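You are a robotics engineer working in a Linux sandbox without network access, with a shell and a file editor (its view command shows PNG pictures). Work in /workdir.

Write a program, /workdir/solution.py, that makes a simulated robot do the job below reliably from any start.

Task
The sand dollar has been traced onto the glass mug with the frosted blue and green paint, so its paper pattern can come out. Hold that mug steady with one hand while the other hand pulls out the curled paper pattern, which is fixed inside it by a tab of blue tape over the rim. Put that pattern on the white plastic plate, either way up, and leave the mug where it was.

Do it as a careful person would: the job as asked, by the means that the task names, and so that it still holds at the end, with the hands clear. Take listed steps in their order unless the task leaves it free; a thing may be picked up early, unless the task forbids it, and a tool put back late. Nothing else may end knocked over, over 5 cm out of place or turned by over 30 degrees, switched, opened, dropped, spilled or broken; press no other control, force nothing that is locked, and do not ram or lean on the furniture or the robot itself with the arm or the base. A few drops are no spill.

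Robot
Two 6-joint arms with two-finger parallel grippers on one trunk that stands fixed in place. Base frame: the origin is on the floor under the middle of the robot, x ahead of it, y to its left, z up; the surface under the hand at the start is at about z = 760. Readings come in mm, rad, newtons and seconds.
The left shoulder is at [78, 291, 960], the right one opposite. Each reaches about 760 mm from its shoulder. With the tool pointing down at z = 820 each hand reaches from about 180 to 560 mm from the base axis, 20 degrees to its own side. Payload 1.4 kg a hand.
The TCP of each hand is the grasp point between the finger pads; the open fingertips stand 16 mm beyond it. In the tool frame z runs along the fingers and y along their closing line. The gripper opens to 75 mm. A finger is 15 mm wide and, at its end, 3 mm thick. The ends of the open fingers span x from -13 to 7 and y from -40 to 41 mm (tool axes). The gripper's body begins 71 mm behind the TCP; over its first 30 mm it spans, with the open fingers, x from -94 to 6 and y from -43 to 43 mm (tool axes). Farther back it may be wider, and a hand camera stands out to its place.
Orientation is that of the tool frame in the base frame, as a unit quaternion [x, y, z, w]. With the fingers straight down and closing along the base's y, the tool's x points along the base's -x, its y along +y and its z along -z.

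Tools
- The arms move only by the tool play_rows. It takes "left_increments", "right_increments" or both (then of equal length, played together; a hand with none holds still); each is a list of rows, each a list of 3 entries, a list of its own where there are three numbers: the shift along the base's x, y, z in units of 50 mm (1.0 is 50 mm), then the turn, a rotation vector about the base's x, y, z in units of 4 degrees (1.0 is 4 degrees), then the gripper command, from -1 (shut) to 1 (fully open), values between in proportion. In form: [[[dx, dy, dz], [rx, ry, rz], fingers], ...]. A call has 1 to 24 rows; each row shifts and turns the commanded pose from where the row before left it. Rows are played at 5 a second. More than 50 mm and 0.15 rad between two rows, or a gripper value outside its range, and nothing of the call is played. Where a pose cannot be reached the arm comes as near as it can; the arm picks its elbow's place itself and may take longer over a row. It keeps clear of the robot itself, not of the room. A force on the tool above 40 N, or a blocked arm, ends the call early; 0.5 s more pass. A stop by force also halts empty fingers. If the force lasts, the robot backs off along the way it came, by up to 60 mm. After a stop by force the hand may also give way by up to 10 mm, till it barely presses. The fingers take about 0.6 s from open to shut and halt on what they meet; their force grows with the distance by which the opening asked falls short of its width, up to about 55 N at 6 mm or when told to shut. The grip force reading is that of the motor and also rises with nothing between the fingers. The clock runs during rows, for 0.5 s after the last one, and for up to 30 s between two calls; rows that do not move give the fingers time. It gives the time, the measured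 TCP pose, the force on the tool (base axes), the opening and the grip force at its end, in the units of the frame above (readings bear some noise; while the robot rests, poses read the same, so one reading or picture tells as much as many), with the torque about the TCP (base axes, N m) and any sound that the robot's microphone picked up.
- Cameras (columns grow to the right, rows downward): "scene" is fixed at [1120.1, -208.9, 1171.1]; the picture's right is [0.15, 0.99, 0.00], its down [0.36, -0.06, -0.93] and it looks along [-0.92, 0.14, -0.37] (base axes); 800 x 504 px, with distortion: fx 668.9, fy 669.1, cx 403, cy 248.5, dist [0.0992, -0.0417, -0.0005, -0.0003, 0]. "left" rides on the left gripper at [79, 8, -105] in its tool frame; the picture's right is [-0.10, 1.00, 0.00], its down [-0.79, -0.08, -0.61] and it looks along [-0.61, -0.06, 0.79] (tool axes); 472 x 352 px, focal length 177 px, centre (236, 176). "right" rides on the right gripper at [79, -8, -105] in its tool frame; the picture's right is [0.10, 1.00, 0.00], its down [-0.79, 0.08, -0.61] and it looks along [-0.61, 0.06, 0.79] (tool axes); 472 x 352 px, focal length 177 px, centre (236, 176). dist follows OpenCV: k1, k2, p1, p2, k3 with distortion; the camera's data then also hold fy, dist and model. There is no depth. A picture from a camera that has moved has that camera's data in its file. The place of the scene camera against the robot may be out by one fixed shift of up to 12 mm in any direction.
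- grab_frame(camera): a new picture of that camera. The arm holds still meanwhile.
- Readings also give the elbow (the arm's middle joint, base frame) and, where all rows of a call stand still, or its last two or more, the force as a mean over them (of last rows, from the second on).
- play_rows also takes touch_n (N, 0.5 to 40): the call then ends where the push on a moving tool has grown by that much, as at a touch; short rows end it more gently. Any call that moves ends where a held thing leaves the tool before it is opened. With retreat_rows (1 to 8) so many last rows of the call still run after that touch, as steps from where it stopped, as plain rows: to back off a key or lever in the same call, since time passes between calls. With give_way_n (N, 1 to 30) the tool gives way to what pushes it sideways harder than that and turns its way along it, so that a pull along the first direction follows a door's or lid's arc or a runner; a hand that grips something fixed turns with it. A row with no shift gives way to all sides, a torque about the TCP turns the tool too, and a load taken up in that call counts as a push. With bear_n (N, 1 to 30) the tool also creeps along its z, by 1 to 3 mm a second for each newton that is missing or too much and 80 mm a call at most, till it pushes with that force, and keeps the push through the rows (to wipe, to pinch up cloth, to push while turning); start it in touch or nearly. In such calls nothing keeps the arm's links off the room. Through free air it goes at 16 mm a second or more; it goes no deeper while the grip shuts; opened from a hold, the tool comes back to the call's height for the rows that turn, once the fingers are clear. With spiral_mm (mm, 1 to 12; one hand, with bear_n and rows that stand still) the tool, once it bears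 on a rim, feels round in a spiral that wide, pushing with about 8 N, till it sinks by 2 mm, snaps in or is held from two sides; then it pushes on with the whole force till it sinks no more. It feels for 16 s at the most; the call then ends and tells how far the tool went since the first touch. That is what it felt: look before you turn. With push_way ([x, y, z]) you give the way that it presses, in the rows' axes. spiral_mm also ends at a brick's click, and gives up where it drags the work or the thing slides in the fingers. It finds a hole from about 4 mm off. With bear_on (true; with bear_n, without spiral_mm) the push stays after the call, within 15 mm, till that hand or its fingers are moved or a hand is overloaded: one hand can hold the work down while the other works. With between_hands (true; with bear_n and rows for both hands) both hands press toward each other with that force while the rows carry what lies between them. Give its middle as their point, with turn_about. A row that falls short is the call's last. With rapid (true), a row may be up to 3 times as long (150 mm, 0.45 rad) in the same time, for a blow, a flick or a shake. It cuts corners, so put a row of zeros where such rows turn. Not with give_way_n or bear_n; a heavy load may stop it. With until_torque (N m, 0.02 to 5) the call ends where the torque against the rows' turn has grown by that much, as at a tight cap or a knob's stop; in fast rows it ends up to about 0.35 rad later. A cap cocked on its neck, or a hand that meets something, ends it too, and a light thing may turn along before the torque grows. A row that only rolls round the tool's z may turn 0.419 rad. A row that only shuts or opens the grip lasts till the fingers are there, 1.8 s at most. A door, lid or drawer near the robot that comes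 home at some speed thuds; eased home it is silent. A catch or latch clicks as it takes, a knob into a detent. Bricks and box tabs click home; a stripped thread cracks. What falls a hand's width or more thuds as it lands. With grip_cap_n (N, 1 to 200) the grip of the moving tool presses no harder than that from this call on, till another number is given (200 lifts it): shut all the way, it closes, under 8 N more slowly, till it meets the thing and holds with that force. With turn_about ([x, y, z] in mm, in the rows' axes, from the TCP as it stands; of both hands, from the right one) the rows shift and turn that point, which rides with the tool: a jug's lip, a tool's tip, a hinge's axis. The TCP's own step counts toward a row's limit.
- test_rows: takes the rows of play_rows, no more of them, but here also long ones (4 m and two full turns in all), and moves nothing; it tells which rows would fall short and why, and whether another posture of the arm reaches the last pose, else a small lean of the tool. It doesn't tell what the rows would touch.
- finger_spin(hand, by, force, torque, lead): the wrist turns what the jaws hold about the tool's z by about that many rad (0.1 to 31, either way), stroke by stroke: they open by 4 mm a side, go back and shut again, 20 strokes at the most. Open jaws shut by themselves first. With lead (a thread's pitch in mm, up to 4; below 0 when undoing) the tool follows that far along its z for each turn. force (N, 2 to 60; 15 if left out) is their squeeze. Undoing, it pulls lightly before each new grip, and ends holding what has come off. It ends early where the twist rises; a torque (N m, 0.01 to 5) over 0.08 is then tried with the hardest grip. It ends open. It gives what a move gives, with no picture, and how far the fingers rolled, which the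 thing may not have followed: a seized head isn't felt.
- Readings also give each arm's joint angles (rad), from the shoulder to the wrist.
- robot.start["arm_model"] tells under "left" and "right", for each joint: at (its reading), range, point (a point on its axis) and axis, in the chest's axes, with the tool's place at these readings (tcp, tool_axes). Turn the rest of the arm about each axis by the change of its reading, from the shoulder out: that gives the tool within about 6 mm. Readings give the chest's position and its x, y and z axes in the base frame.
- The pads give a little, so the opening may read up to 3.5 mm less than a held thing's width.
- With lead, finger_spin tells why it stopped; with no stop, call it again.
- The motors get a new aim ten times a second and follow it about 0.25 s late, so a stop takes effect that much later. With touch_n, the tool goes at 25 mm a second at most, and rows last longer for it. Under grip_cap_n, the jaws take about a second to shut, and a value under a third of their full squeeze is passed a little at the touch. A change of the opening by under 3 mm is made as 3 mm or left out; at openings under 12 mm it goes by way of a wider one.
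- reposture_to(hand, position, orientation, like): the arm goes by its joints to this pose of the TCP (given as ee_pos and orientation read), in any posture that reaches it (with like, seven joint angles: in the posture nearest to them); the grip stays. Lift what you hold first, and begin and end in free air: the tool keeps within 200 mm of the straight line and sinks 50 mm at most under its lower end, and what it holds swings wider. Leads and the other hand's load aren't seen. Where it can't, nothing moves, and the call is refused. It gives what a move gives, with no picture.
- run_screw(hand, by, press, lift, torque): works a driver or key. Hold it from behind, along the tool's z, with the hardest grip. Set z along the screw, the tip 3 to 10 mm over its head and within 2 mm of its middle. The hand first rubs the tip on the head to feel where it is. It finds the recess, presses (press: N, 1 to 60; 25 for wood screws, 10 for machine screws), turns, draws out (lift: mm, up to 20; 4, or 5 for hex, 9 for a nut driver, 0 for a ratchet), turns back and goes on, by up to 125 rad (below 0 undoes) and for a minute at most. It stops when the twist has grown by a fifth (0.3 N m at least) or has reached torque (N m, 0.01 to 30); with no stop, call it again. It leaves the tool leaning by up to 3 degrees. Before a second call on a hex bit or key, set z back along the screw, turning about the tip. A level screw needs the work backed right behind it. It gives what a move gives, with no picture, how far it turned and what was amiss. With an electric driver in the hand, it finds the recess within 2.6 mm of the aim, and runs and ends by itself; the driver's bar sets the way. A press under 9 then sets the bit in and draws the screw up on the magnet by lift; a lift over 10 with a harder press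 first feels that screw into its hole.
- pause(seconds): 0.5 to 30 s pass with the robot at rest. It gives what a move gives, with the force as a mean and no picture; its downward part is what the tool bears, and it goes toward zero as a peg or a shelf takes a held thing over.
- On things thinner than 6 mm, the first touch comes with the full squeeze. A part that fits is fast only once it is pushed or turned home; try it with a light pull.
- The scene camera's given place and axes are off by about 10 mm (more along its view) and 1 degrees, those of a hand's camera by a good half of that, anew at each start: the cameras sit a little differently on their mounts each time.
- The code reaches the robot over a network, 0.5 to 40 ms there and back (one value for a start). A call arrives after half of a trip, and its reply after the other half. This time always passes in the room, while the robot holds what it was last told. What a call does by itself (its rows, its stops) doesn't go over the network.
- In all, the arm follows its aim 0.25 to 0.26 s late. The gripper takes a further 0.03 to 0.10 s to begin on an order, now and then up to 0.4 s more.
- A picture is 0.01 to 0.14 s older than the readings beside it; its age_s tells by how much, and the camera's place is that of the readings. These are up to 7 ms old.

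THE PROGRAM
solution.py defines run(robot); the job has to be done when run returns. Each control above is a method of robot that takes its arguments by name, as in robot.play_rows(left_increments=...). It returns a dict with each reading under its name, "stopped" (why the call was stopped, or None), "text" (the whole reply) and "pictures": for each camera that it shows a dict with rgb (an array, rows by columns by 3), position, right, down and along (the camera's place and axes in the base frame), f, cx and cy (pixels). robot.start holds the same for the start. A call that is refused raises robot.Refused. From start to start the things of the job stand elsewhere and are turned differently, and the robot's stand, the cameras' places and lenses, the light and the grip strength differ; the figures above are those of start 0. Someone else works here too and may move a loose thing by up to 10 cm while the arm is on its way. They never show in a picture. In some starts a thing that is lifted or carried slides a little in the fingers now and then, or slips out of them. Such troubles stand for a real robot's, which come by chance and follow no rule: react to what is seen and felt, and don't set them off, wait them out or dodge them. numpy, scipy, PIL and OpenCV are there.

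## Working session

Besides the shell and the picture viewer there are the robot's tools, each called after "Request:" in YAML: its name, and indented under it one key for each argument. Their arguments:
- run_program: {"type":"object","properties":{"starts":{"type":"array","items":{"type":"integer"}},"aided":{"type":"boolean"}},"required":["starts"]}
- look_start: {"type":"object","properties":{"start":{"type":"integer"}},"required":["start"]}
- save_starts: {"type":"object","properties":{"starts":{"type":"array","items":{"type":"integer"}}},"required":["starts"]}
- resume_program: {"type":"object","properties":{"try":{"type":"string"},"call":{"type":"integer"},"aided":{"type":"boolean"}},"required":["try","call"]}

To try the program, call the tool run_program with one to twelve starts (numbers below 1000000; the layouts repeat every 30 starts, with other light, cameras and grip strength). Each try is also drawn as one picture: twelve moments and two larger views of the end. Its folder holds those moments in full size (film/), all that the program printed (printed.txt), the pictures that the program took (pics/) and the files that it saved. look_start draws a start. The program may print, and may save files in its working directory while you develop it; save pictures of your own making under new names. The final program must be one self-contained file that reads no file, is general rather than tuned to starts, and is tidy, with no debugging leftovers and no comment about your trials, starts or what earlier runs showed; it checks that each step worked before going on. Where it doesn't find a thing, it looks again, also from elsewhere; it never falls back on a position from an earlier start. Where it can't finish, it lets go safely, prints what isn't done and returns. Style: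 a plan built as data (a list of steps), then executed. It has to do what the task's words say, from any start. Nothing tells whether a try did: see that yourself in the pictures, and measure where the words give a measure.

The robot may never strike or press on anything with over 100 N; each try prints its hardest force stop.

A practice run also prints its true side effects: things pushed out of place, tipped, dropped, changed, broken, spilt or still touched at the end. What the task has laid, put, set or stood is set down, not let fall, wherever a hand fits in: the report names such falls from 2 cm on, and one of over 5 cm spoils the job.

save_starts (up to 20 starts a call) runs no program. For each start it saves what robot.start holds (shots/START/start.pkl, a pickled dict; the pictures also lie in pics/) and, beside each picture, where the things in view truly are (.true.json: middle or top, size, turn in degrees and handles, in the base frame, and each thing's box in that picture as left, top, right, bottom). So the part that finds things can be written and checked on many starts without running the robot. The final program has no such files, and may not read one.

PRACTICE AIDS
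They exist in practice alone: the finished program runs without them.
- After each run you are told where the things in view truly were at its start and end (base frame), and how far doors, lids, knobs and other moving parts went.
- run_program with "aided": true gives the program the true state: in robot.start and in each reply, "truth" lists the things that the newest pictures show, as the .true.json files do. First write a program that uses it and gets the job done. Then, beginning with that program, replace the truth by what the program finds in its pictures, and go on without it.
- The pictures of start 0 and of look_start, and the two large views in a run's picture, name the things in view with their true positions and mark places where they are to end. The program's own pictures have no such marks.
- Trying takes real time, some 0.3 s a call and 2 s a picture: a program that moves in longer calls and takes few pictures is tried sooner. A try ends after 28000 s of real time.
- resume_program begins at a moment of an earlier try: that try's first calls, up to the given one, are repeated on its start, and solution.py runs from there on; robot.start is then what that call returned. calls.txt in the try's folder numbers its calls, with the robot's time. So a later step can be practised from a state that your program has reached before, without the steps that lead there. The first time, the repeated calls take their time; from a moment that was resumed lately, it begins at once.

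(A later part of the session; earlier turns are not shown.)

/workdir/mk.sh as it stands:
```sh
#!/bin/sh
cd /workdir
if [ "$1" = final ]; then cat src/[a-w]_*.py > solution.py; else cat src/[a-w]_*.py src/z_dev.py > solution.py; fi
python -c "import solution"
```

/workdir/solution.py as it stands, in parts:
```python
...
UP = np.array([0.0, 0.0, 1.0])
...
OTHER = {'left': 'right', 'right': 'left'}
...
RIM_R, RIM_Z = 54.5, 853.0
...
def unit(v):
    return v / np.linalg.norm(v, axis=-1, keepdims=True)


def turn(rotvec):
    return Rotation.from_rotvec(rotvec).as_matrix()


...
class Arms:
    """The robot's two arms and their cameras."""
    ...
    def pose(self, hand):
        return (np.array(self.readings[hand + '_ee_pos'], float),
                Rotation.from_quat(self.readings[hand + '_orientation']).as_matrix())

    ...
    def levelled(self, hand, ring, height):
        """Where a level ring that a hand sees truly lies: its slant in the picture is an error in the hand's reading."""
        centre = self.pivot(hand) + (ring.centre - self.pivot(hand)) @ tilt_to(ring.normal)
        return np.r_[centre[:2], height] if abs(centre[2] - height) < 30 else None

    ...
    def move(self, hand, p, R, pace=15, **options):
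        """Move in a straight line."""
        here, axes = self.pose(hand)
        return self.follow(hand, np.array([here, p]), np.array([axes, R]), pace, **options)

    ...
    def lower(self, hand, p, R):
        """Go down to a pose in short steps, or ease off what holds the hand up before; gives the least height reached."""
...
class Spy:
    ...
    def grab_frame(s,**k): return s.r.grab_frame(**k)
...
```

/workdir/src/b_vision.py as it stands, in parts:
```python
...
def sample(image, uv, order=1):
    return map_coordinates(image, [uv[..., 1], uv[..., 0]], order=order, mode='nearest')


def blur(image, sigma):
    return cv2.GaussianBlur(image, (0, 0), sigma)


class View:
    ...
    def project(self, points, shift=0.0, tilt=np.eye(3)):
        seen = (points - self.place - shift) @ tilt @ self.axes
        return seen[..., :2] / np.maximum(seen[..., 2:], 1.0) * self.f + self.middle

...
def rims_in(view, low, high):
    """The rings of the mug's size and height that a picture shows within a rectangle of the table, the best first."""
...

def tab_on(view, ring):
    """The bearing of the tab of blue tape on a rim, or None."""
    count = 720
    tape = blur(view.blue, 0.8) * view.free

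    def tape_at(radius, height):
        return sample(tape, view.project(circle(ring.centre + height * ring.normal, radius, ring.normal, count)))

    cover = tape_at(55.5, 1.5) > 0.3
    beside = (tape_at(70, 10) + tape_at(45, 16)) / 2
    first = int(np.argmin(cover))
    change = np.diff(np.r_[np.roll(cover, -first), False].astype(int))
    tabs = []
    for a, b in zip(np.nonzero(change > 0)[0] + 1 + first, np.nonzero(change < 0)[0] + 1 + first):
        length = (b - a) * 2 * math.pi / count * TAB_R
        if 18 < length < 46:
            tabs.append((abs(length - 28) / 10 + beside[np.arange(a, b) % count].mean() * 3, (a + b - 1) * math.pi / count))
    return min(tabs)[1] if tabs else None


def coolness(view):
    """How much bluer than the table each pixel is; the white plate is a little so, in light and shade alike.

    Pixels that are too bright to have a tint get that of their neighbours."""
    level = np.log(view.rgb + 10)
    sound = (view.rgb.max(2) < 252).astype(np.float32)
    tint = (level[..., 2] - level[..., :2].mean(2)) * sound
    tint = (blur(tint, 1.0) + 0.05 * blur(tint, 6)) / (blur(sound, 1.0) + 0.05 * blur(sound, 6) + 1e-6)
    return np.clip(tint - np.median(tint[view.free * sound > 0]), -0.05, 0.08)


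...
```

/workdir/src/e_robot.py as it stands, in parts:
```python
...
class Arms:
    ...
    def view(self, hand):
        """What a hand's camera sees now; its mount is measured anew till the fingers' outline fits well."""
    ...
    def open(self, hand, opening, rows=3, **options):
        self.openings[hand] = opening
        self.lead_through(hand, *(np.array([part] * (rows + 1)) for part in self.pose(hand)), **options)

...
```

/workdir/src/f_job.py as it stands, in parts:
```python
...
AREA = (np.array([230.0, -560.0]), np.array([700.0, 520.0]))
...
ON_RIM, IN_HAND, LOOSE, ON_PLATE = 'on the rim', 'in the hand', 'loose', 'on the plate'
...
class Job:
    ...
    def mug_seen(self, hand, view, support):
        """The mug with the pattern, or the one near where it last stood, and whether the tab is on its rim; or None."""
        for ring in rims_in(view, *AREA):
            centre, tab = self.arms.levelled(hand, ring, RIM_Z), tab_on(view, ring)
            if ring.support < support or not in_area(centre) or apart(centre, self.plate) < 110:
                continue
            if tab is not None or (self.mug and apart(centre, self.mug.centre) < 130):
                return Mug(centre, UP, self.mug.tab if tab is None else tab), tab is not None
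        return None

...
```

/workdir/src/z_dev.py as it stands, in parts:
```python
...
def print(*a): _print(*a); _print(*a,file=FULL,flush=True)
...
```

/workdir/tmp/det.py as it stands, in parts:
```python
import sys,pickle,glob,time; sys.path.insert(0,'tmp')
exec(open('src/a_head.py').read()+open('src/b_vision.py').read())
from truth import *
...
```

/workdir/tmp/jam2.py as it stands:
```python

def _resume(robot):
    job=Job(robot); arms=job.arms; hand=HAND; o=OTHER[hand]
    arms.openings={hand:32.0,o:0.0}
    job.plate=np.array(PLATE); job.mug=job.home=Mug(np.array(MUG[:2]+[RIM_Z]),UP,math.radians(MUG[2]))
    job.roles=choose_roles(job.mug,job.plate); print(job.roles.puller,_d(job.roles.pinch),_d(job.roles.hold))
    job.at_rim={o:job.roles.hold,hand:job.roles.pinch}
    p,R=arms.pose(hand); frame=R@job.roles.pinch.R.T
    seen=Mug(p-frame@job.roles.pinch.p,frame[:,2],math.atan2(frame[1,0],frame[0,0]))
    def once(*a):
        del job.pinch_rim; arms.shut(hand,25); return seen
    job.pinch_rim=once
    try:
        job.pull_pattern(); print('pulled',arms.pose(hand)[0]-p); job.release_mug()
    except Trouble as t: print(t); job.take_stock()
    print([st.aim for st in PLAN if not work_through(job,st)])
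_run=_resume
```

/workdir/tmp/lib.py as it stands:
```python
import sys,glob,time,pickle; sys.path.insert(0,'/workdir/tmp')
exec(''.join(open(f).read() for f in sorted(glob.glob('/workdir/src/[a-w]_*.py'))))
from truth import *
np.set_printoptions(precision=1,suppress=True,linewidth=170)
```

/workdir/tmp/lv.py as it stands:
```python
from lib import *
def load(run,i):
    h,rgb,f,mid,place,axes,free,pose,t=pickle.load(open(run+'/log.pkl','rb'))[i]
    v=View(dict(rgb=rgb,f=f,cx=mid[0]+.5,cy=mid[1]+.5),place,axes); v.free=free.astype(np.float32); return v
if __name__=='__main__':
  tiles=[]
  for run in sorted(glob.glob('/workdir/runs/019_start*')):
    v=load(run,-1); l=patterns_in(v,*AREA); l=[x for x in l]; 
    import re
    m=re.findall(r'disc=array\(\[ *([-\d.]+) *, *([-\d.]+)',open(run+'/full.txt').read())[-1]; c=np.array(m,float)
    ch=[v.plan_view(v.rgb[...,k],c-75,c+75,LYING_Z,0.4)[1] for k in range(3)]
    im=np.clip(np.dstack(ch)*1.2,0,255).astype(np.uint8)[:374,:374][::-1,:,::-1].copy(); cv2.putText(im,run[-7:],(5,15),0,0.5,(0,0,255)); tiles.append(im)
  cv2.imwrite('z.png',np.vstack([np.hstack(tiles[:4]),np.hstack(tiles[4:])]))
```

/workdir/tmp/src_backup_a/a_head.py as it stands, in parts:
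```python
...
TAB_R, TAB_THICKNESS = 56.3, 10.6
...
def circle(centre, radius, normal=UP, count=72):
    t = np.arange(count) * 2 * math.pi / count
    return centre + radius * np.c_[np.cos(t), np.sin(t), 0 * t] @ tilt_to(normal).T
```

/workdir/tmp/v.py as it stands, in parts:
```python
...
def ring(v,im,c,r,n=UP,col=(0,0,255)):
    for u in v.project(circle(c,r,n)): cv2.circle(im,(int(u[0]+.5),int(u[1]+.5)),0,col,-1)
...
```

```bash
cd /workdir; head -45 runs/036_start7/full.txt | cut -c1-200; cd tmp; python - <<'E'
from lv import *
run='/workdir/runs/036_start7'; L=pickle.load(open(run+'/log.pkl','rb'))
print([(i,l[0],round(l[-1])) for i,l in enumerate(L[:10])])
ims=[cv2.resize(L[i][1][...,::-1],None,fx=1.4,fy=1.4,interpolation=cv2.INTER_CUBIC) for i in (4,5)]
cv2.imwrite('../z.png',np.hstack(ims))
E
```

```text
left (5, 12) (231, 62)
    t44 left [431.6 317.2 857. ] [-0.2, 0.3, 2.1] 9.9 ['heard: pop']
    t44 shut left 9.9 28.2 [431.6 317.2 857. ]
           t46 move left [431.2 316.7 877. ] miss [ -1.8   2.  -14.4] [0.4 1.  0.2] q [  3  43 175  80 -11  66] [3.2, -0.5, -6.8]
           t48 move left [428.4 312.9 901.9] miss [ 1.3  6.4 -9.1] [1.5 0.2 0.5] q [  2  39 170  89  -9  66] [-1.3, 2.6, -10.0]
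           t50 move left [431.6 317.2 857. ] miss [ 1.3 -1.   9.8] [-0.5 -1.2 -0.9] q [  3  41 177  77 -13  68] [0.7, 0.5, 4.9]
           t52 move left [431.6 317.2 857. ] miss [ 1.6 -0.5  7.7] [ 0.  -0.9 -0.7] q [  2  42 177  77 -12  68] [-3.2, 0.4, 8.6]
           t53 move left [431.6 317.2 857. ] miss [1.4 0.8 7.6] [-0.  -0.8 -0.2] q [  3  42 177  77 -12  67] [-1.6, 0.7, 8.8]
           t54 move left [431.6 317.2 857. ] miss [1.8 0.2 6.5] [ 0.1 -1.  -0.3] q [  2  42 177  76 -12  67] [-2.0, 1.7, 11.1]
           t55 move right [424.9 222.9 862. ] miss [-0.7  1.8 -0.4] [0.3 0.3 0.4] q [107  94 126  -6 -52  38] [-2.4, -3.7, 1.9]
the mug came up with the tab
t55 let go of the mug
           t58 move left [425.8 315.6 923.7] miss [-3.7 -0.1 -3.2] [-0.2  0.6  0.8] q [  2  38 159 104 -11  64] [-1.7, 1.0, -2.4]
           t62 move right [380.3 197.7 938.6] miss [  0.6  -5.7 -12.3] [-1.7  0.2 -0.2] q [113  67 145   6 -59  41] [2.9, 4.8, -1.6]
t62 raise the hands
t62 find the plate
           t65 joints right 2 at [ 299.9 -184.5 1009.6] miss [ 0.4 -4.6 -3. ]
    t65 plate right [ 358.1 -148.9  777. ]
           t67 joints right 2 at [ 349.6 -155.2  947.7] miss [-4.  -3.7 -1.7]
    t67 plate right [ 355.9 -146.9  777. ]
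t67 find the mug
           t70 joints left 2 at [ 338.   267.  1012.2] miss [-1.4 -1.2 -0.4]
    t70 mug left (array([415.7, 262.1]), 64, False)
           t72 joints left 2 at [405.5 262.5 960.1] miss [-0.6  1.  -3.6]
    t72 mug left (array([416. , 267.6]), 64, False)
t72 pick the fallen pattern up
           t74 joints left 2 at [402.6 270.7 970.9] miss [ 0.3  0.7 -0.2]
       patterns #6 []
           t76 joints left 2 at [ 298.   463.8 1046.3] miss [-2.7 -0.9  1.4]
           t79 joints right 2 at [347.  161.7 925. ] miss [-1.3  4.3  0.5]
       patterns #7 []
           t82 joints right 2 at [ 303.9 -178.1 1012.2] miss [ 0.8 -2.2 -0.4]
       patterns #8 []
           t85 joints left 2 at [ 387.8  153.8 1013.1] miss [ 2.2 -2.1  0.5]
       patterns #9 []
           t86 joints right 2 at [ 381.2 -233.4 1011.6] miss [-0.2  0.4 -1. ]
       patterns #10 []
           t88 joints left 2 at [ 410.5  335.4 1011.4] miss [ 0.5 -0.2 -1.2]
       patterns #11 []
           t90 joints right 2 at [433.8 -81.1 996.5] miss [0.2 1.3 0.9]
       patterns #12 []
           t93 joints right 2 at [ 391.8 -406.1 1008. ] miss [-0.3 -2.4 -4.6]
       patterns #13 []
           t95 joints left 2 at [ 288.3   61.5 1011.2] miss [-1.  -2.8 -1.4]
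       patterns #14 []
[(0, 'left', 41), (1, 'right', 41), (2, 'right', 65), (3, 'right', 67), (4, 'left', 70), (5, 'left', 72), (6, 'left', 74), (7, 'right', 79), (8, 'right', 82), (9, 'left', 85)]
```

View /workdir/z.png

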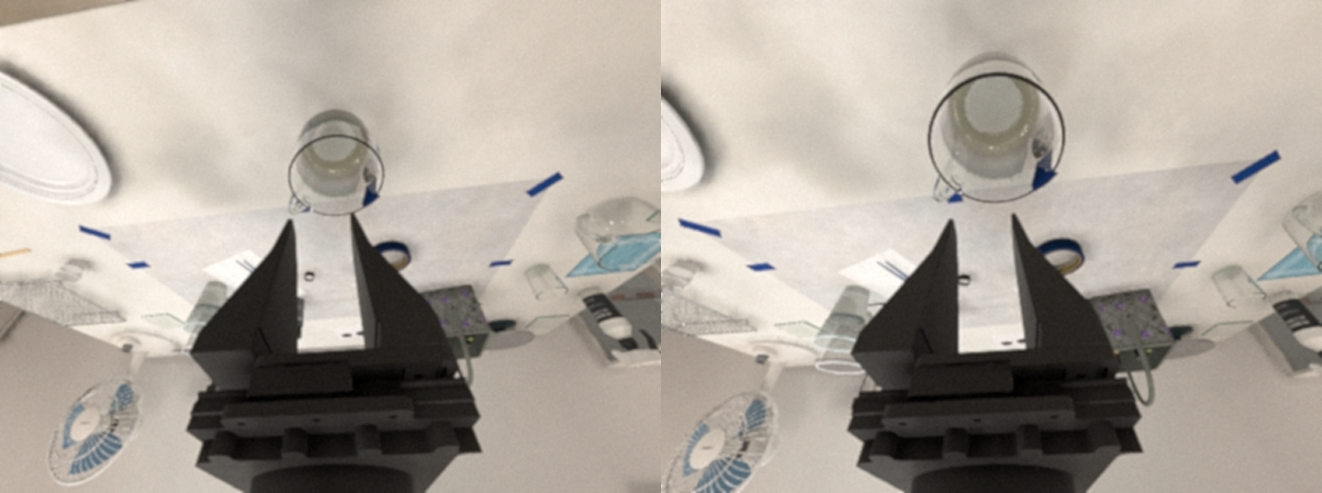

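```bash
cd /workdir/tmp; cat > t1.py <<'E'
from lv import *
run='/workdir/runs/036_start7'; L=pickle.load(open(run+'/log.pkl','rb'))
def tab2(view, ring, spot):
    count=720; tape = blur(view.blue, 0.8) * view.free
    cover=sample(tape, view.project(circle(ring.centre + spot[1] * ring.normal, spot[0], ring.normal, count)))>0.3
    first = int(np.argmin(cover)); change = np.diff(np.r_[np.roll(cover, -first), False].astype(int))
    return [(round((a+b)/4%360),round((b-a)*2*math.pi/count*TAB_R)) for a,b in zip(np.nonzero(change > 0)[0] + 1 + first, np.nonzero(change < 0)[0] + 1 + first)]
n=0
for i,l in enumerate(L[:40]):
    v=load(run,i); rs=rims_in(v,*AREA)
    if rs and rs[0].support>0.4:
        print(i,l[0],round(rs[0].support,2),[(s,tab2(v,rs[0],s)) for s in ((55.5,1.5),(55,-2),(53,-3),(52,-6))])
E
python t1.py
```

```text
0 left 0.52 [((55.5, 1.5), [(53, 25)]), ((55, -2), [(49, 25)]), ((53, -3), [(55, 11)]), ((52, -6), [(54, 7)])]
1 right 0.42 [((55.5, 1.5), []), ((55, -2), []), ((53, -3), []), ((52, -6), [])]
2 right 0.57 [((55.5, 1.5), []), ((55, -2), [(49, 18)]), ((53, -3), [(50, 22)]), ((52, -6), [(51, 23)])]
3 right 0.64 [((55.5, 1.5), []), ((55, -2), [(50, 23)]), ((53, -3), [(50, 24)]), ((52, -6), [(51, 24)])]
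4 left 0.86 [((55.5, 1.5), []), ((55, -2), [(44, 18)]), ((53, -3), [(44, 19)]), ((52, -6), [(44, 17)])]
5 left 0.89 [((55.5, 1.5), [(52, 9)]), ((55, -2), [(44, 22)]), ((53, -3), [(44, 22)]), ((52, -6), [(42, 18)])]
6 left 0.86 [((55.5, 1.5), [(52, 9)]), ((55, -2), [(45, 23)]), ((53, -3), [(44, 23)]), ((52, -6), [(43, 18)])]
7 right 0.53 [((55.5, 1.5), [(52, 17)]), ((55, -2), [(50, 23)]), ((53, -3), [(50, 25)]), ((52, -6), [(51, 25)])]
8 right 0.65 [((55.5, 1.5), []), ((55, -2), [(49, 19)]), ((53, -3), [(49, 22)]), ((52, -6), [(50, 24)])]
9 left 0.79 [((55.5, 1.5), [(53, 5)]), ((55, -2), [(45, 22)]), ((53, -3), [(43, 21)]), ((52, -6), [(43, 18)])]
10 right 0.48 [((55.5, 1.5), []), ((55, -2), []), ((53, -3), []), ((52, -6), [])]
11 left 0.86 [((55.5, 1.5), [(48, 17), (321, 13)]), ((55, -2), [(45, 21), (322, 3)]), ((53, -3), [(44, 22)]), ((52, -6), [(43, 19)])]
12 right 0.72 [((55.5, 1.5), [(54, 9)]), ((55, -2), [(50, 22)]), ((53, -3), [(50, 24)]), ((52, -6), [(50, 24)])]
14 left 0.42 [((55.5, 1.5), []), ((55, -2), []), ((53, -3), []), ((52, -6), [])]
16 left 0.62 [((55.5, 1.5), []), ((55, -2), [(48, 5)]), ((53, -3), [(49, 8)]), ((52, -6), [(49, 7)])]
18 right 0.63 [((55.5, 1.5), []), ((55, -2), [(51, 20)]), ((53, -3), [(50, 22)]), ((52, -6), [(51, 22)])]
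19 right 0.62 [((55.5, 1.5), []), ((55, -2), [(50, 21)]), ((53, -3), [(50, 23)]), ((52, -6), [(50, 24)])]
20 left 0.88 [((55.5, 1.5), []), ((55, -2), [(45, 18)]), ((53, -3), [(44, 20)]), ((52, -6), [(44, 19)])]
21 left 0.88 [((55.5, 1.5), [(51, 11)]), ((55, -2), [(44, 23)]), ((53, -3), [(44, 23)]), ((52, -6), [(43, 20)])]
22 left 0.88 [((55.5, 1.5), [(52, 8)]), ((55, -2), [(45, 21)]), ((53, -3), [(44, 21)]), ((52, -6), [(43, 19)])]
23 right 0.51 [((55.5, 1.5), [(52, 14)]), ((55, -2), [(50, 24)]), ((53, -3), [(50, 25)]), ((52, -6), [(51, 25)])]
24 right 0.6 [((55.5, 1.5), [(53, 1)]), ((55, -2), [(50, 18)]), ((53, -3), [(50, 20)]), ((52, -6), [(50, 21)])]
25 left 0.77 [((55.5, 1.5), [(52, 8)]), ((55, -2), [(45, 24)]), ((53, -3), [(44, 23)]), ((52, -6), [(43, 20)])]
26 left 0.86 [((55.5, 1.5), [(41, 0), (50, 15), (324, 9)]), ((55, -2), [(44, 23), (322, 16)]), ((53, -3), [(43, 22), (321, 16)]), ((52, -6), [(43, 18), (321, 13)])]
27 right 0.75 [((55.5, 1.5), [(54, 7)]), ((55, -2), [(50, 25)]), ((53, -3), [(50, 25)]), ((52, -6), [(50, 26)])]
28 right 0.57 [((55.5, 1.5), []), ((55, -2), []), ((53, -3), []), ((52, -6), [])]
29 left 0.85 [((55.5, 1.5), [(49, 15), (322, 12)]), ((55, -2), [(44, 22), (322, 4)]), ((53, -3), [(44, 22)]), ((52, -6), [(43, 19)])]
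30 right 0.72 [((55.5, 1.5), [(54, 8)]), ((55, -2), [(51, 21)]), ((53, -3), [(50, 22)]), ((52, -6), [(50, 22)])]
31 right 0.43 [((55.5, 1.5), []), ((55, -2), []), ((53, -3), []), ((52, -6), [])]
32 left 0.42 [((55.5, 1.5), []), ((55, -2), []), ((53, -3), []), ((52, -6), [])]
34 left 0.62 [((55.5, 1.5), []), ((55, -2), [(50, 3)]), ((53, -3), [(52, 7)]), ((52, -6), [(52, 5)])]
36 right 0.62 [((55.5, 1.5), []), ((55, -2), [(51, 20)]), ((53, -3), [(50, 21)]), ((52, -6), [(51, 20)])]
37 right 0.66 [((55.5, 1.5), []), ((55, -2), [(50, 21)]), ((53, -3), [(50, 22)]), ((52, -6), [(50, 22)])]
38 left 0.87 [((55.5, 1.5), []), ((55, -2), [(44, 18)]), ((53, -3), [(44, 20)]), ((52, -6), [(43, 18)])]
39 left 0.88 [((55.5, 1.5), [(51, 12)]), ((55, -2), [(44, 24)]), ((53, -3), [(44, 23)]), ((52, -6), [(44, 19)])]
```

```bash
cd /workdir; python - <<'E'
p='src/b_vision.py'; s=open(p).read()
a=s.index("def tab_on(view, ring):"); b=s.index("def coolness(view):")
new='''def tab_on(view, ring):
    """The bearing of the tab of blue tape on a rim, or None; a tab that has come unstuck hangs a little lower."""
    count = 720
    tape = blur(view.blue, 0.8) * view.free

    def tape_at(radius, height):
        return sample(tape, view.project(circle(ring.centre + height * ring.normal, radius, ring.normal, count)))

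    beside = (tape_at(70, 10) + tape_at(45, 16)) / 2
    tabs = []
    for doubt, cover in ((0, tape_at(55.5, 1.5) > 0.3), (1.2, tape_at(54.5, -2.5) > 0.3)):
        first = int(np.argmin(cover))
        change = np.diff(np.r_[np.roll(cover, -first), False].astype(int))
        for a, b in zip(np.nonzero(change > 0)[0] + 1 + first, np.nonzero(change < 0)[0] + 1 + first):
            length = (b - a) * 2 * math.pi / count * TAB_R
            if 18 < length < 46:
                misfit = doubt + abs(length - 28) / 10 + beside[np.arange(a, b) % count].mean() * 3
                tabs.append((misfit, (a + b - 1) * math.pi / count))
    return min(tabs)[1] if tabs else None


'''
open(p,'w').write(s[:a]+new+s[b:])
p='src/f_job.py'; s=open(p).read()
old="""            centre, tab = self.arms.levelled(hand, ring, RIM_Z), tab_on(view, ring)
"""
new="""            centre = self.arms.levelled(hand, ring, RIM_Z)
            tab = tab_on(view, ring) if self.pattern in (ON_RIM, LOOSE) else None
"""
assert old in s; open(p,'w').write(s.replace(old,new))
E
./mk.sh; (echo "HAND='left'; PLATE=[352.5,-151.4,777]; MUG=[399.,259.7,64]"; cat tmp/jam2.py) >> solution.py
```

```text
(no output)
```

Request:
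resume_program:
  try: "032_start7"
  call: 25

```text
start 7: the program ran to its end; ended at 115 s after 45 calls; force stops 0; side effects: none; picture: runs/037_start7/film.png
truly, at the start (base frame, mm): painted glass mug middle [416.0, 249.0, 807.0], turned 151.0 degrees; taped pattern middle [404.0, 301.0, 822.0], turned 151.0 degrees; plastic plate middle [355.0, -153.0, 769.0], turned 24.0 degrees; masking tape roll middle [691.0, 359.0, 772.0], turned -65.0 degrees
truly, at the end (base frame, mm): painted glass mug middle [423.0, 256.0, 807.0], turned 141.0 degrees; taped pattern middle [343.0, -146.0, 774.0], turned -166.0 degrees; plastic plate middle [355.0, -153.0, 769.0], turned 24.0 degrees; stirring stick middle [570.0, -450.0, 761.0], turned -84.0 degrees; mixing cup middle [620.0, -335.0, 780.0], turned -90.0 degrees
left (5, 12) (231, 62)
pulled [-10.9 -10.4 119.6]
[]
```

```bash
cd /workdir; sed -n 1,50p runs/036_start7/calls.txt | awk '$2>54 && $2<68'; ./mk.sh
```

```text
34 54.4 s play_rows
35 55.1 s play_rows
36 56.4 s play_rows
37 58.4 s play_rows
38 59.7 s play_rows
39 61.8 s play_rows
40 65.0 s play_rows
41 65.0 s grab_frame
42 67.1 s play_rows
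43 67.2 s grab_frame
```

Request:
resume_program:
  try: "036_start7"
  call: 39

```text
start 7: the program ran to its end; ended at 491 s after 227 calls; force stops 0; side effects: mug was pushed out of place; picture: runs/038_start7/film.png
truly, at the start (base frame, mm): painted glass mug middle [416.0, 249.0, 807.0], turned 151.0 degrees; taped pattern middle [404.0, 301.0, 822.0], turned 151.0 degrees; plastic plate middle [355.0, -153.0, 769.0], turned 24.0 degrees; masking tape roll middle [691.0, 359.0, 772.0], turned -65.0 degrees
truly, at the end (base frame, mm): painted glass mug middle [432.0, 282.0, 804.0], turned 152.0 degrees; taped pattern middle [429.0, 325.0, 844.0], turned 149.0 degrees; plastic plate middle [355.0, -153.0, 769.0], turned 24.0 degrees; stirring stick middle [570.0, -450.0, 761.0], turned -84.0 degrees; mixing cup middle [620.0, -335.0, 780.0], turned -90.0 degrees
truly, parts that move: grey bottle flip lid turns from 0 (shut) to 150 (open) degrees: -0 at the start, -0 to -0 on the way, -0 at the end
roles left 7.8 (6, 18) (139, 62) 0.0 
Couldn't pull the pattern out: the mug came up with the tab.
Couldn't find the mug: the mug isn't to be seen.
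Couldn't find the mug: the mug isn't to be seen.
Couldn't find the mug: the mug isn't to be seen.
Couldn't find the mug: the mug isn't to be seen.
Couldn't find the mug: the mug isn't to be seen.
Couldn't see where the mug stands: the mug isn't to be seen.
Couldn't see where the mug stands: the mug isn't to be seen.
Couldn't see where the mug stands: the mug isn't to be seen.
Not done: the pattern is to lie on the plate; the mug is to stand where it was.
```

```bash
cd /workdir; grep -v "move\|joints" runs/038_start7/full.txt | head -40 | cut -c1-160; ./mk.sh; (echo "HAND='left'; PLATE=[432.9,-275.6,777]; MUG=[399.8,49.5,64]"; cat tmp/jam2.py) >> solution.py
```

```text
t62 raise the hands
t62 find the plate
    t62 plate left None
    t62 plate right None
    t74 plate left [ 336.6 -140.5  777. ]
    t79 plate right [ 352.9 -150.6  777. ]
t79 find the mug
    t79 mug left (array([428.9, 267.7]), 45, True)
    t84 mug left (array([420.1, 271.4]), 44, True)
t84 have the mug within reach of both hands
roles left 7.8 (6, 18) (139, 62) 0.0 
t84 hold the mug
       rim #8 [-8.7  7.  12.2] [ 0.5 -1.9] sup 0.61 h 63 7
       rim #9 [ 0.  -0.5 -0.3] [ 0.5 -1.9] sup 0.57 h 36 6
    t104 shut right 5.1 23.5 [357.6 277.2 862.9]
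t104 pull the pattern out
       rim #11 [-3.1  8.2 -1.6] [ 0.1 -0.6] sup 0.72 h 172 8
       rim #12 [-1.8  1.2 -0.1] [ 0.  -0.4] sup 0.63 h 143 1
       rim #13 [-0.7 -0.5 -0.5] [ 0.3 -0.4] sup 0.46 h 110 -1
    t122 shut left 10.6 21.0 [442.7 327.  854.1]
Couldn't pull the pattern out: the mug came up with the tab.
t134 let go of the mug
t140 raise the hands
t140 find the plate
    t144 plate right [ 352.5 -152.6  777. ]
    t146 plate right [ 352.2 -150.8  777. ]
t146 find the mug
    t150 mug left None
    t153 mug left None
    t157 mug right None
    t160 mug left None
    t164 mug right (array([458.8, 392.8]), 44, False)
    t167 mug left None
    t172 mug right None
    t177 mug left None
    t181 mug left None
    t185 mug left None
    t189 mug right None
Couldn't find the mug: the mug isn't to be seen.
t189 raise the hands
```

Request:
resume_program:
  try: "032_start21"
  call: 24

```text
start 21: the program ran to its end; ended at 133 s after 49 calls; force stops 0; side effects: none; picture: runs/039_start21/film.png
truly, at the start (base frame, mm): painted glass mug middle [418.0, 48.0, 807.0], turned 146.0 degrees; taped pattern middle [411.0, 101.0, 822.0], turned 146.0 degrees; plastic plate middle [434.0, -273.0, 769.0], turned 170.0 degrees
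truly, at the end (base frame, mm): painted glass mug middle [417.0, 47.0, 807.0], turned 149.0 degrees; taped pattern middle [432.0, -259.0, 769.0], turned 54.0 degrees; plastic plate middle [434.0, -273.0, 769.0], turned 170.0 degrees; stirring stick middle [620.0, -500.0, 761.0], turned -84.0 degrees
truly, parts that move: grey bottle flip lid turns from 0 (shut) to 150 (open) degrees: -0 at the start, -0 to -0 on the way, -0 at the end
left (5, 12) (195, 46)
pulled [-9.1 -2.5 97.3]
[]
```

```bash
cd /workdir; grep -A22 "t104 pull" runs/038_start7/full.txt | cut -c1-200; grep -B3 -A8 "move left" runs/039_start21/full.txt | head -14 | cut -c1-220; ls runs/038_start7/film; awk '$2>117 && $2<141' runs/038_start7/calls.txt
```

```text
t104 pull the pattern out
           t107 joints left 2 at [458.3 312.1 952.2] miss [ 1.4 -2.3  2.1]
       rim #11 [-3.1  8.2 -1.6] [ 0.1 -0.6] sup 0.72 h 172 8
           t111 move left [447.3 326.7 921. ] miss [0.6 1.2 0.4] [ 0.2 -0.2  0.3] q [  8  37 161  93 -20  72] [4.8, 1.1, 2.0]
       rim #12 [-1.8  1.2 -0.1] [ 0.  -0.4] sup 0.63 h 143 1
           t115 move left [444.6 328.8 888.7] miss [ 1.1 -1.1 -0.6] [-0.1  0.2  0.2] q [  9  39 171  81 -20  70] [-1.3, 0.2, 1.7]
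       rim #13 [-0.7 -0.5 -0.5] [ 0.3 -0.4] sup 0.46 h 110 -1
           t119 move left [444.6 328.2 858. ] miss [-0.5 -0.1 -1.4] [ 0.1 -0.1  0.4] q [  9  43 179  69 -20  72] [1.9, 0.1, 2.0]
    t122 shut left 10.6 21.0 [442.7 327.  854.1]
           t124 move left [442.8 326.9 874.1] miss [ -1.7   2.2 -10.6] [ 0.5  1.1 -0.6] q [  9  43 175  76 -20  73] [1.0, 0.5, -6.5]
           t126 move left [440.5 323.5 899.1] miss [ 0.1  6.  -3.7] [1.1 0.5 1.1] q [  8  38 169  85 -18  70] [1.8, 1.8, -7.5]
           t129 move left [442.7 327.  854.1] miss [ 7.7  2.9 22.4] [ 0.7 -2.6  1. ] q [  9  39 176  72 -20  71] [-0.5, 0.6, 8.0]
           t130 move right [358.  277.7 863. ] miss [7.2 3.3 7. ] [ 1.9 -1.4 -0.9] q [ 97 100 117 -10  57 -32] [4.0, 4.3, 1.6]
           t131 move right [358.  277.7 863. ] miss [6.7 2.4 7.7] [ 1.4 -1.6 -0.4] q [ 97 100 117  -8  58 -33] [6.0, 7.8, 0.8]
           t132 move right [358.  277.7 863. ] miss [6.  2.6 6.8] [ 1.4 -1.4 -0.4] q [ 97 100 117  -8  58 -33] [4.2, 5.0, 1.8]
           t134 move right [358.  277.7 863. ] miss [5.8 2.4 6.7] [ 1.2 -1.3 -0.5] q [ 97 100 117  -8  58 -33] [3.2, 2.2, 2.3]
Couldn't pull the pattern out: the mug came up with the tab.
t134 let go of the mug
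           t137 move left [444.1 325.8 938.7] miss [ 1.2 -0.   2.3] [-0.1 -0.4 -0.2] q [  9  35 155 100 -22  71] [-2.1, 0.1, -3.3]
           t140 move right [352.4 217.3 929.5] miss [-6.4 -7.5 -9.4] [-2.   1.8  0.2] q [ 90  73 135  19  68 -38] [1.3, 2.0, -0.7]
t140 raise the hands
t140 find the plate
           t144 joints right 2 at [ 295.2 -184.7 1007.8] miss [-4.7 -5.5 -4.8]
left (5, 12) (195, 46)
    t45 shut left 10.4 26.3 [420.5 101.3 862.3]
    t47 left [420.7  99.9 874.8] [4.3, -3.0, -1.1] 9.9 ['heard: pop']
           t47 move left [419.6 101.9 882.3] miss [ 1.1 -2.  -7.5] [-0.3  0.2 -0. ] q [-50  52 158  78   0  -6] [4.3, -3.0, -1.1]
           t48 move left [416.7  99.  907.3] miss [-0.8  1.2 -0.1] [-0.2  0.3  0.3] q [-51  48 151  90   0  -7] [3.2, -1.7, -1.6]
           t50 move left [414.5  98.  934.2] miss [ -0.7   2.6 -12.9] [0.3 0.3 0.2] q [-51  46 147  95   1  -7] [0.3, 0.7, -1.7]
           t52 move left [414.5  98.  934.2] miss [ 0.1  2.2 -2.4] [ 0.3  0.  -0.1] q [-44  46 145  97 -17  -3] [0.4, -1.5, -2.2]
           t54 move left [413.2  98.8 962.2] miss [-1.2  0.6 -1.6] [ 0.1  0.2 -0.2] q [-44  44 136 108 -18  -4] [-1.8, 0.6, -3.4]
    t55 shut left 9.5 22.9 [412.   99.3 960.8]
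pulled [-9.1 -2.5 97.3]
           t59 move right [366.2   6.5 930.7] miss [-2.1 -5.  -7.6] [-1.5  1.2 -0.1] q [ 96  37 170  69 -67  97] [1.8, -0.2, -2.7]
t59 raise the hands
           t60 joints left 2 at [411.2  99.9 983.2] miss [-0.3  0.4  1. ]
t60 find the plate
00_41s.png
01_58s.png
02_84s.png
03_107s.png
04_130s.png
05_157s.png
06_202s.png
07_241s.png
08_287s.png
09_340s.png
10_427s.png
11_491s.png
68 119.2 s play_rows
69 122.5 s play_rows
70 124.4 s play_rows
71 126.1 s play_rows
72 128.7 s play_rows
73 129.9 s play_rows
74 131.2 s play_rows
75 132.3 s play_rows
76 133.5 s play_rows
77 134.8 s play_rows
78 136.7 s play_rows
79 138.1 s play_rows
80 140.2 s play_rows
```

```bash
cd /workdir; cat > tmp/jam3.py <<'E'

np.set_printoptions(precision=1,suppress=True,linewidth=190)
def run(robot):
    arms=Arms(robot); hand='left'; o=OTHER[hand]
    arms.openings={hand:32.0,o:0.0}
    h0=arms.pose(o)[0]; p0=arms.pose(hand)[0]; rows=[]
    def show(n):
        r=arms.readings
        print(n,'puller',arms.pose(hand)[0]-p0,r[hand+'_force'],'w',r[hand+'_width'],r[hand+'_grip_force'],'holder',arms.pose(o)[0]-h0,r[o+'_width'],'pop' if 'pop' in r['text'] else '',r['stopped'] or '')
        if PICS:
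            rows.append([robot.grab_frame(camera=c)['pictures'][c]['rgb'] for c in ('left','right','scene')])
    def shut(cap): arms.shut(hand,cap); show('shut')
    def pull(steps,rot=np.zeros(3)):
        p,R=arms.pose(hand)
        for s in steps: arms.move(hand,p+s*UP,turn(rot)@R,8); show('pull')
    out=unit(arms.pose(hand)[1][:,1]*[1,1,0]); out*=np.sign(out@(p0-h0)); tang=np.cross(UP,out)
    exec(DO)
    if PICS: import pickle; pickle.dump(rows,open('rows.pkl','wb'))
E
cat > tmp/j.sh <<'E'
cd /workdir; ./mk.sh final; (echo "PICS=$1; DO='''$2'''"; cat tmp/jam3.py) >> solution.py
E
sh tmp/j.sh 1 "show('open'); shut(10); pull([12,24])"
```

```text
(no output)
```

Request:
resume_program:
  try: "038_start7"
  call: 68

```text
start 7: the program ran to its end; ended at 126 s after 17 calls; force stops 0; side effects: mug is still touched; pattern is still touched; picture: runs/040_start7/film.png
truly, at the start (base frame, mm): painted glass mug middle [416.0, 249.0, 807.0], turned 151.0 degrees; taped pattern middle [404.0, 301.0, 822.0], turned 151.0 degrees; plastic plate middle [355.0, -153.0, 769.0], turned 24.0 degrees; masking tape roll middle [691.0, 359.0, 772.0], turned -65.0 degrees
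truly, at the end (base frame, mm): painted glass mug middle [432.0, 270.0, 816.0], turned 136.0 degrees; taped pattern middle [430.0, 328.0, 830.0], turned 134.0 degrees; plastic plate middle [355.0, -153.0, 769.0], turned 24.0 degrees; masking tape roll middle [691.0, 359.0, 772.0], turned -65.0 degrees; primer cap middle [758.0, 321.0, 841.0], turned -6.0 degrees; primer bottle middle [758.0, 321.0, 803.0], turned -6.0 degrees; spare pattern middle [820.0, 317.0, 760.0], its own corners [[781.0, 300.0, 760.0], [819.0, 274.0, 760.0], [859.0, 335.0, 760.0], [821.0, 360.0, 760.0]], 100% lying open; sand dollar pattern middle [825.0, 305.0, 761.0], its own corners [[782.0, 302.0, 761.0], [810.0, 265.0, 761.0], [869.0, 309.0, 761.0], [840.0, 346.0, 761.0]], 100% lying open; nozzle cap middle [860.0, 371.0, 877.0], turned -111.0 degrees; soft-grip flat brush middle [750.0, 65.0, 765.0], turned 18.0 degrees; nozzle cap middle [883.0, 360.0, 876.0], turned -121.0 degrees; gold outliner tube middle [879.0, 398.0, 822.0], turned -111.0 degrees
open puller [0. 0. 0.] [1.6, 0.1, 1.9] w 32.0 0.1 holder [0. 0. 0.] 5.1  
shut puller [-1.6 -0.9 -2. ] [0.5, 0.2, 2.0] w 10.6 19.2 holder [0.4 0.1 0.2] 5.1  
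pull puller [-4.   0.8  2.7] [-2.2, -0.1, -4.4] w 10.2 10.8 holder [-1.3  0.4  0.4] 5.4  
pull puller [-3.4  2.8 13.1] [5.9, 0.8, -7.1] w 9.9 9.8 holder [-0.6  2.8  2.9] 5.4
```

```bash
cd /workdir; python - <<'E'
import pickle,cv2,numpy as np
R=pickle.load(open('runs/040_start7/rows.pkl','rb'))
def z(im,x,y,w,h,s): return cv2.resize(np.clip(im[y:y+h,x:x+w,::-1].astype(float)*1.35,0,255).astype(np.uint8),(400,300),interpolation=cv2.INTER_CUBIC)
cv2.imwrite('z.png',np.vstack([np.hstack([z(r[0],190,125,88,66,0),z(r[1],100,90,160,120,0),z(r[2],590,300,200,150,0)]) for r in R]))
E
```

```text
(no output)
```

View /workdir/z.png

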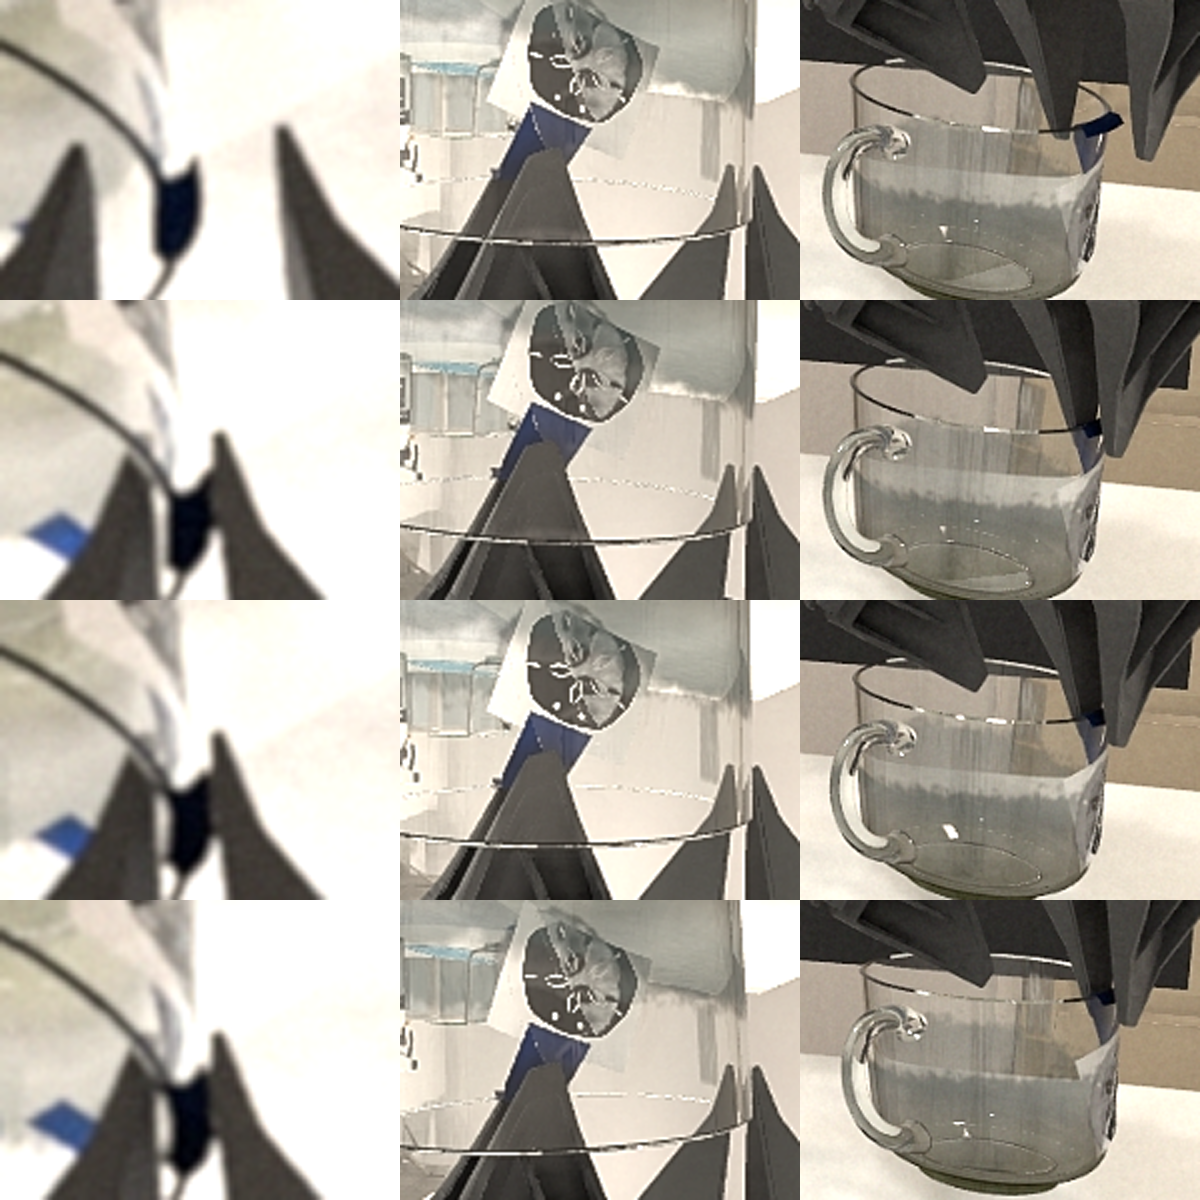

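```bash
cd /workdir; sh tmp/j.sh 0 "
p,R=arms.pose(hand)
def probe(n,shift=np.zeros(3),rot=np.zeros(3)):
    global a
    arms.settle(hand,p+shift,turn(rot)@R,1.2,5); arms.shut(hand,10); s=arms.pose(hand); w=arms.width(hand)
    arms.move(hand,s[0]+15*UP,s[1],8); r=arms.readings
    print(n,'w',w,r['left_width'],'shutmove out',round((s[0]-p-shift)@out,1),'rise',round(arms.pose(hand)[0][2]-s[0][2],1),r['left_force'],'holder',arms.pose(o)[0]-h0)
    arms.move(hand,s[0]+1*UP,s[1],5); arms.open(hand,32)
globals().update(locals())
probe('plain')
probe('tang+',5*tang)
probe('tang-',-5*tang)
probe('yaw+',rot=0.1*UP)
probe('yaw-',rot=-0.1*UP)
probe('lean in',rot=-0.09*tang)
probe('lean out',rot=0.09*tang)
probe('in',-4*out)
probe('up',5*UP)
probe('plain')
"; sed -i 's/exec(DO)/exec(DO,{**globals(),**locals()})/' solution.py tmp/jam3.py
```

```text
(no output)
```

Request:
resume_program:
  try: "038_start7"
  call: 68

```text
start 7: the program ran to its end; ended at 218 s after 65 calls; force stops 0; side effects: mug is still touched; picture: runs/041_start7/film.png
truly, at the start (base frame, mm): painted glass mug middle [416.0, 249.0, 807.0], turned 151.0 degrees; taped pattern middle [404.0, 301.0, 822.0], turned 151.0 degrees; plastic plate middle [355.0, -153.0, 769.0], turned 24.0 degrees; masking tape roll middle [691.0, 359.0, 772.0], turned -65.0 degrees
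truly, at the end (base frame, mm): painted glass mug middle [427.0, 279.0, 809.0], turned 139.0 degrees; taped pattern middle [423.0, 334.0, 830.0], turned 136.0 degrees; plastic plate middle [355.0, -153.0, 769.0], turned 24.0 degrees; masking tape roll middle [691.0, 359.0, 772.0], turned -65.0 degrees; primer cap middle [758.0, 321.0, 841.0], turned -6.0 degrees; primer bottle middle [758.0, 321.0, 803.0], turned -6.0 degrees; spare pattern middle [820.0, 317.0, 760.0], its own corners [[781.0, 300.0, 760.0], [819.0, 274.0, 760.0], [859.0, 335.0, 760.0], [821.0, 360.0, 760.0]], 100% lying open; sand dollar pattern middle [825.0, 305.0, 761.0], its own corners [[782.0, 302.0, 761.0], [810.0, 265.0, 761.0], [869.0, 309.0, 761.0], [840.0, 346.0, 761.0]], 100% lying open; soft-grip flat brush middle [750.0, 65.0, 765.0], turned 18.0 degrees; nozzle cap middle [860.0, 371.0, 877.0], turned -111.0 degrees; soft-grip round brush middle [749.0, 52.0, 764.0], turned 22.0 degrees; nozzle cap middle [883.0, 360.0, 876.0], turned -121.0 degrees; gold outliner tube middle [879.0, 398.0, 822.0], turned -111.0 degrees; paper towel middle [762.0, 33.0, 761.0], its own corners [[631.0, 61.0, 761.0], [687.0, -78.0, 761.0], [893.0, 5.0, 761.0], [838.0, 143.0, 761.0]], 100% lying open
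plain w 10.6 10.2 shutmove out -1.8 rise 6.3 [1.1, -0.1, -3.9] holder [-2.1  0.8  0.8]
tang+ w 10.2 9.9 shutmove out -2.4 rise 8.5 [4.2, 0.2, -4.9] holder [-2.5  1.6  1.5]
tang- w 10.6 10.2 shutmove out -1.7 rise 6.3 [1.5, 0.2, -4.9] holder [-2.2  1.3  0.5]
yaw+ w 12.5 11.5 shutmove out -1.7 rise 8.1 [0.1, 1.4, -6.0] holder [-3.   1.9  1.4]
yaw- w 9.3 9.3 shutmove out -1.2 rise 6.4 [1.4, -0.4, -7.1] holder [-1.5  3.   2.5]
lean in w 9.9 9.6 shutmove out -0.5 rise 7.3 [1.5, -1.8, -6.6] holder [-3.6  2.8  1.7]
lean out w 9.0 9.0 shutmove out -0.4 rise 7.5 [0.1, -0.4, -5.7] holder [-2.   3.2  2.4]
in w 9.9 9.6 shutmove out 3.5 rise 8.5 [-0.2, 0.6, -7.1] holder [-2.3  3.4  2.4]
up w 9.9 9.6 shutmove out 0.6 rise 7.0 [1.2, 1.4, -6.7] holder [-2.6  3.   2. ]
plain w 9.3 9.0 shutmove out -1.6 rise 6.0 [1.2, 1.3, -6.3] holder [-2.3  3.1  2.4]
```

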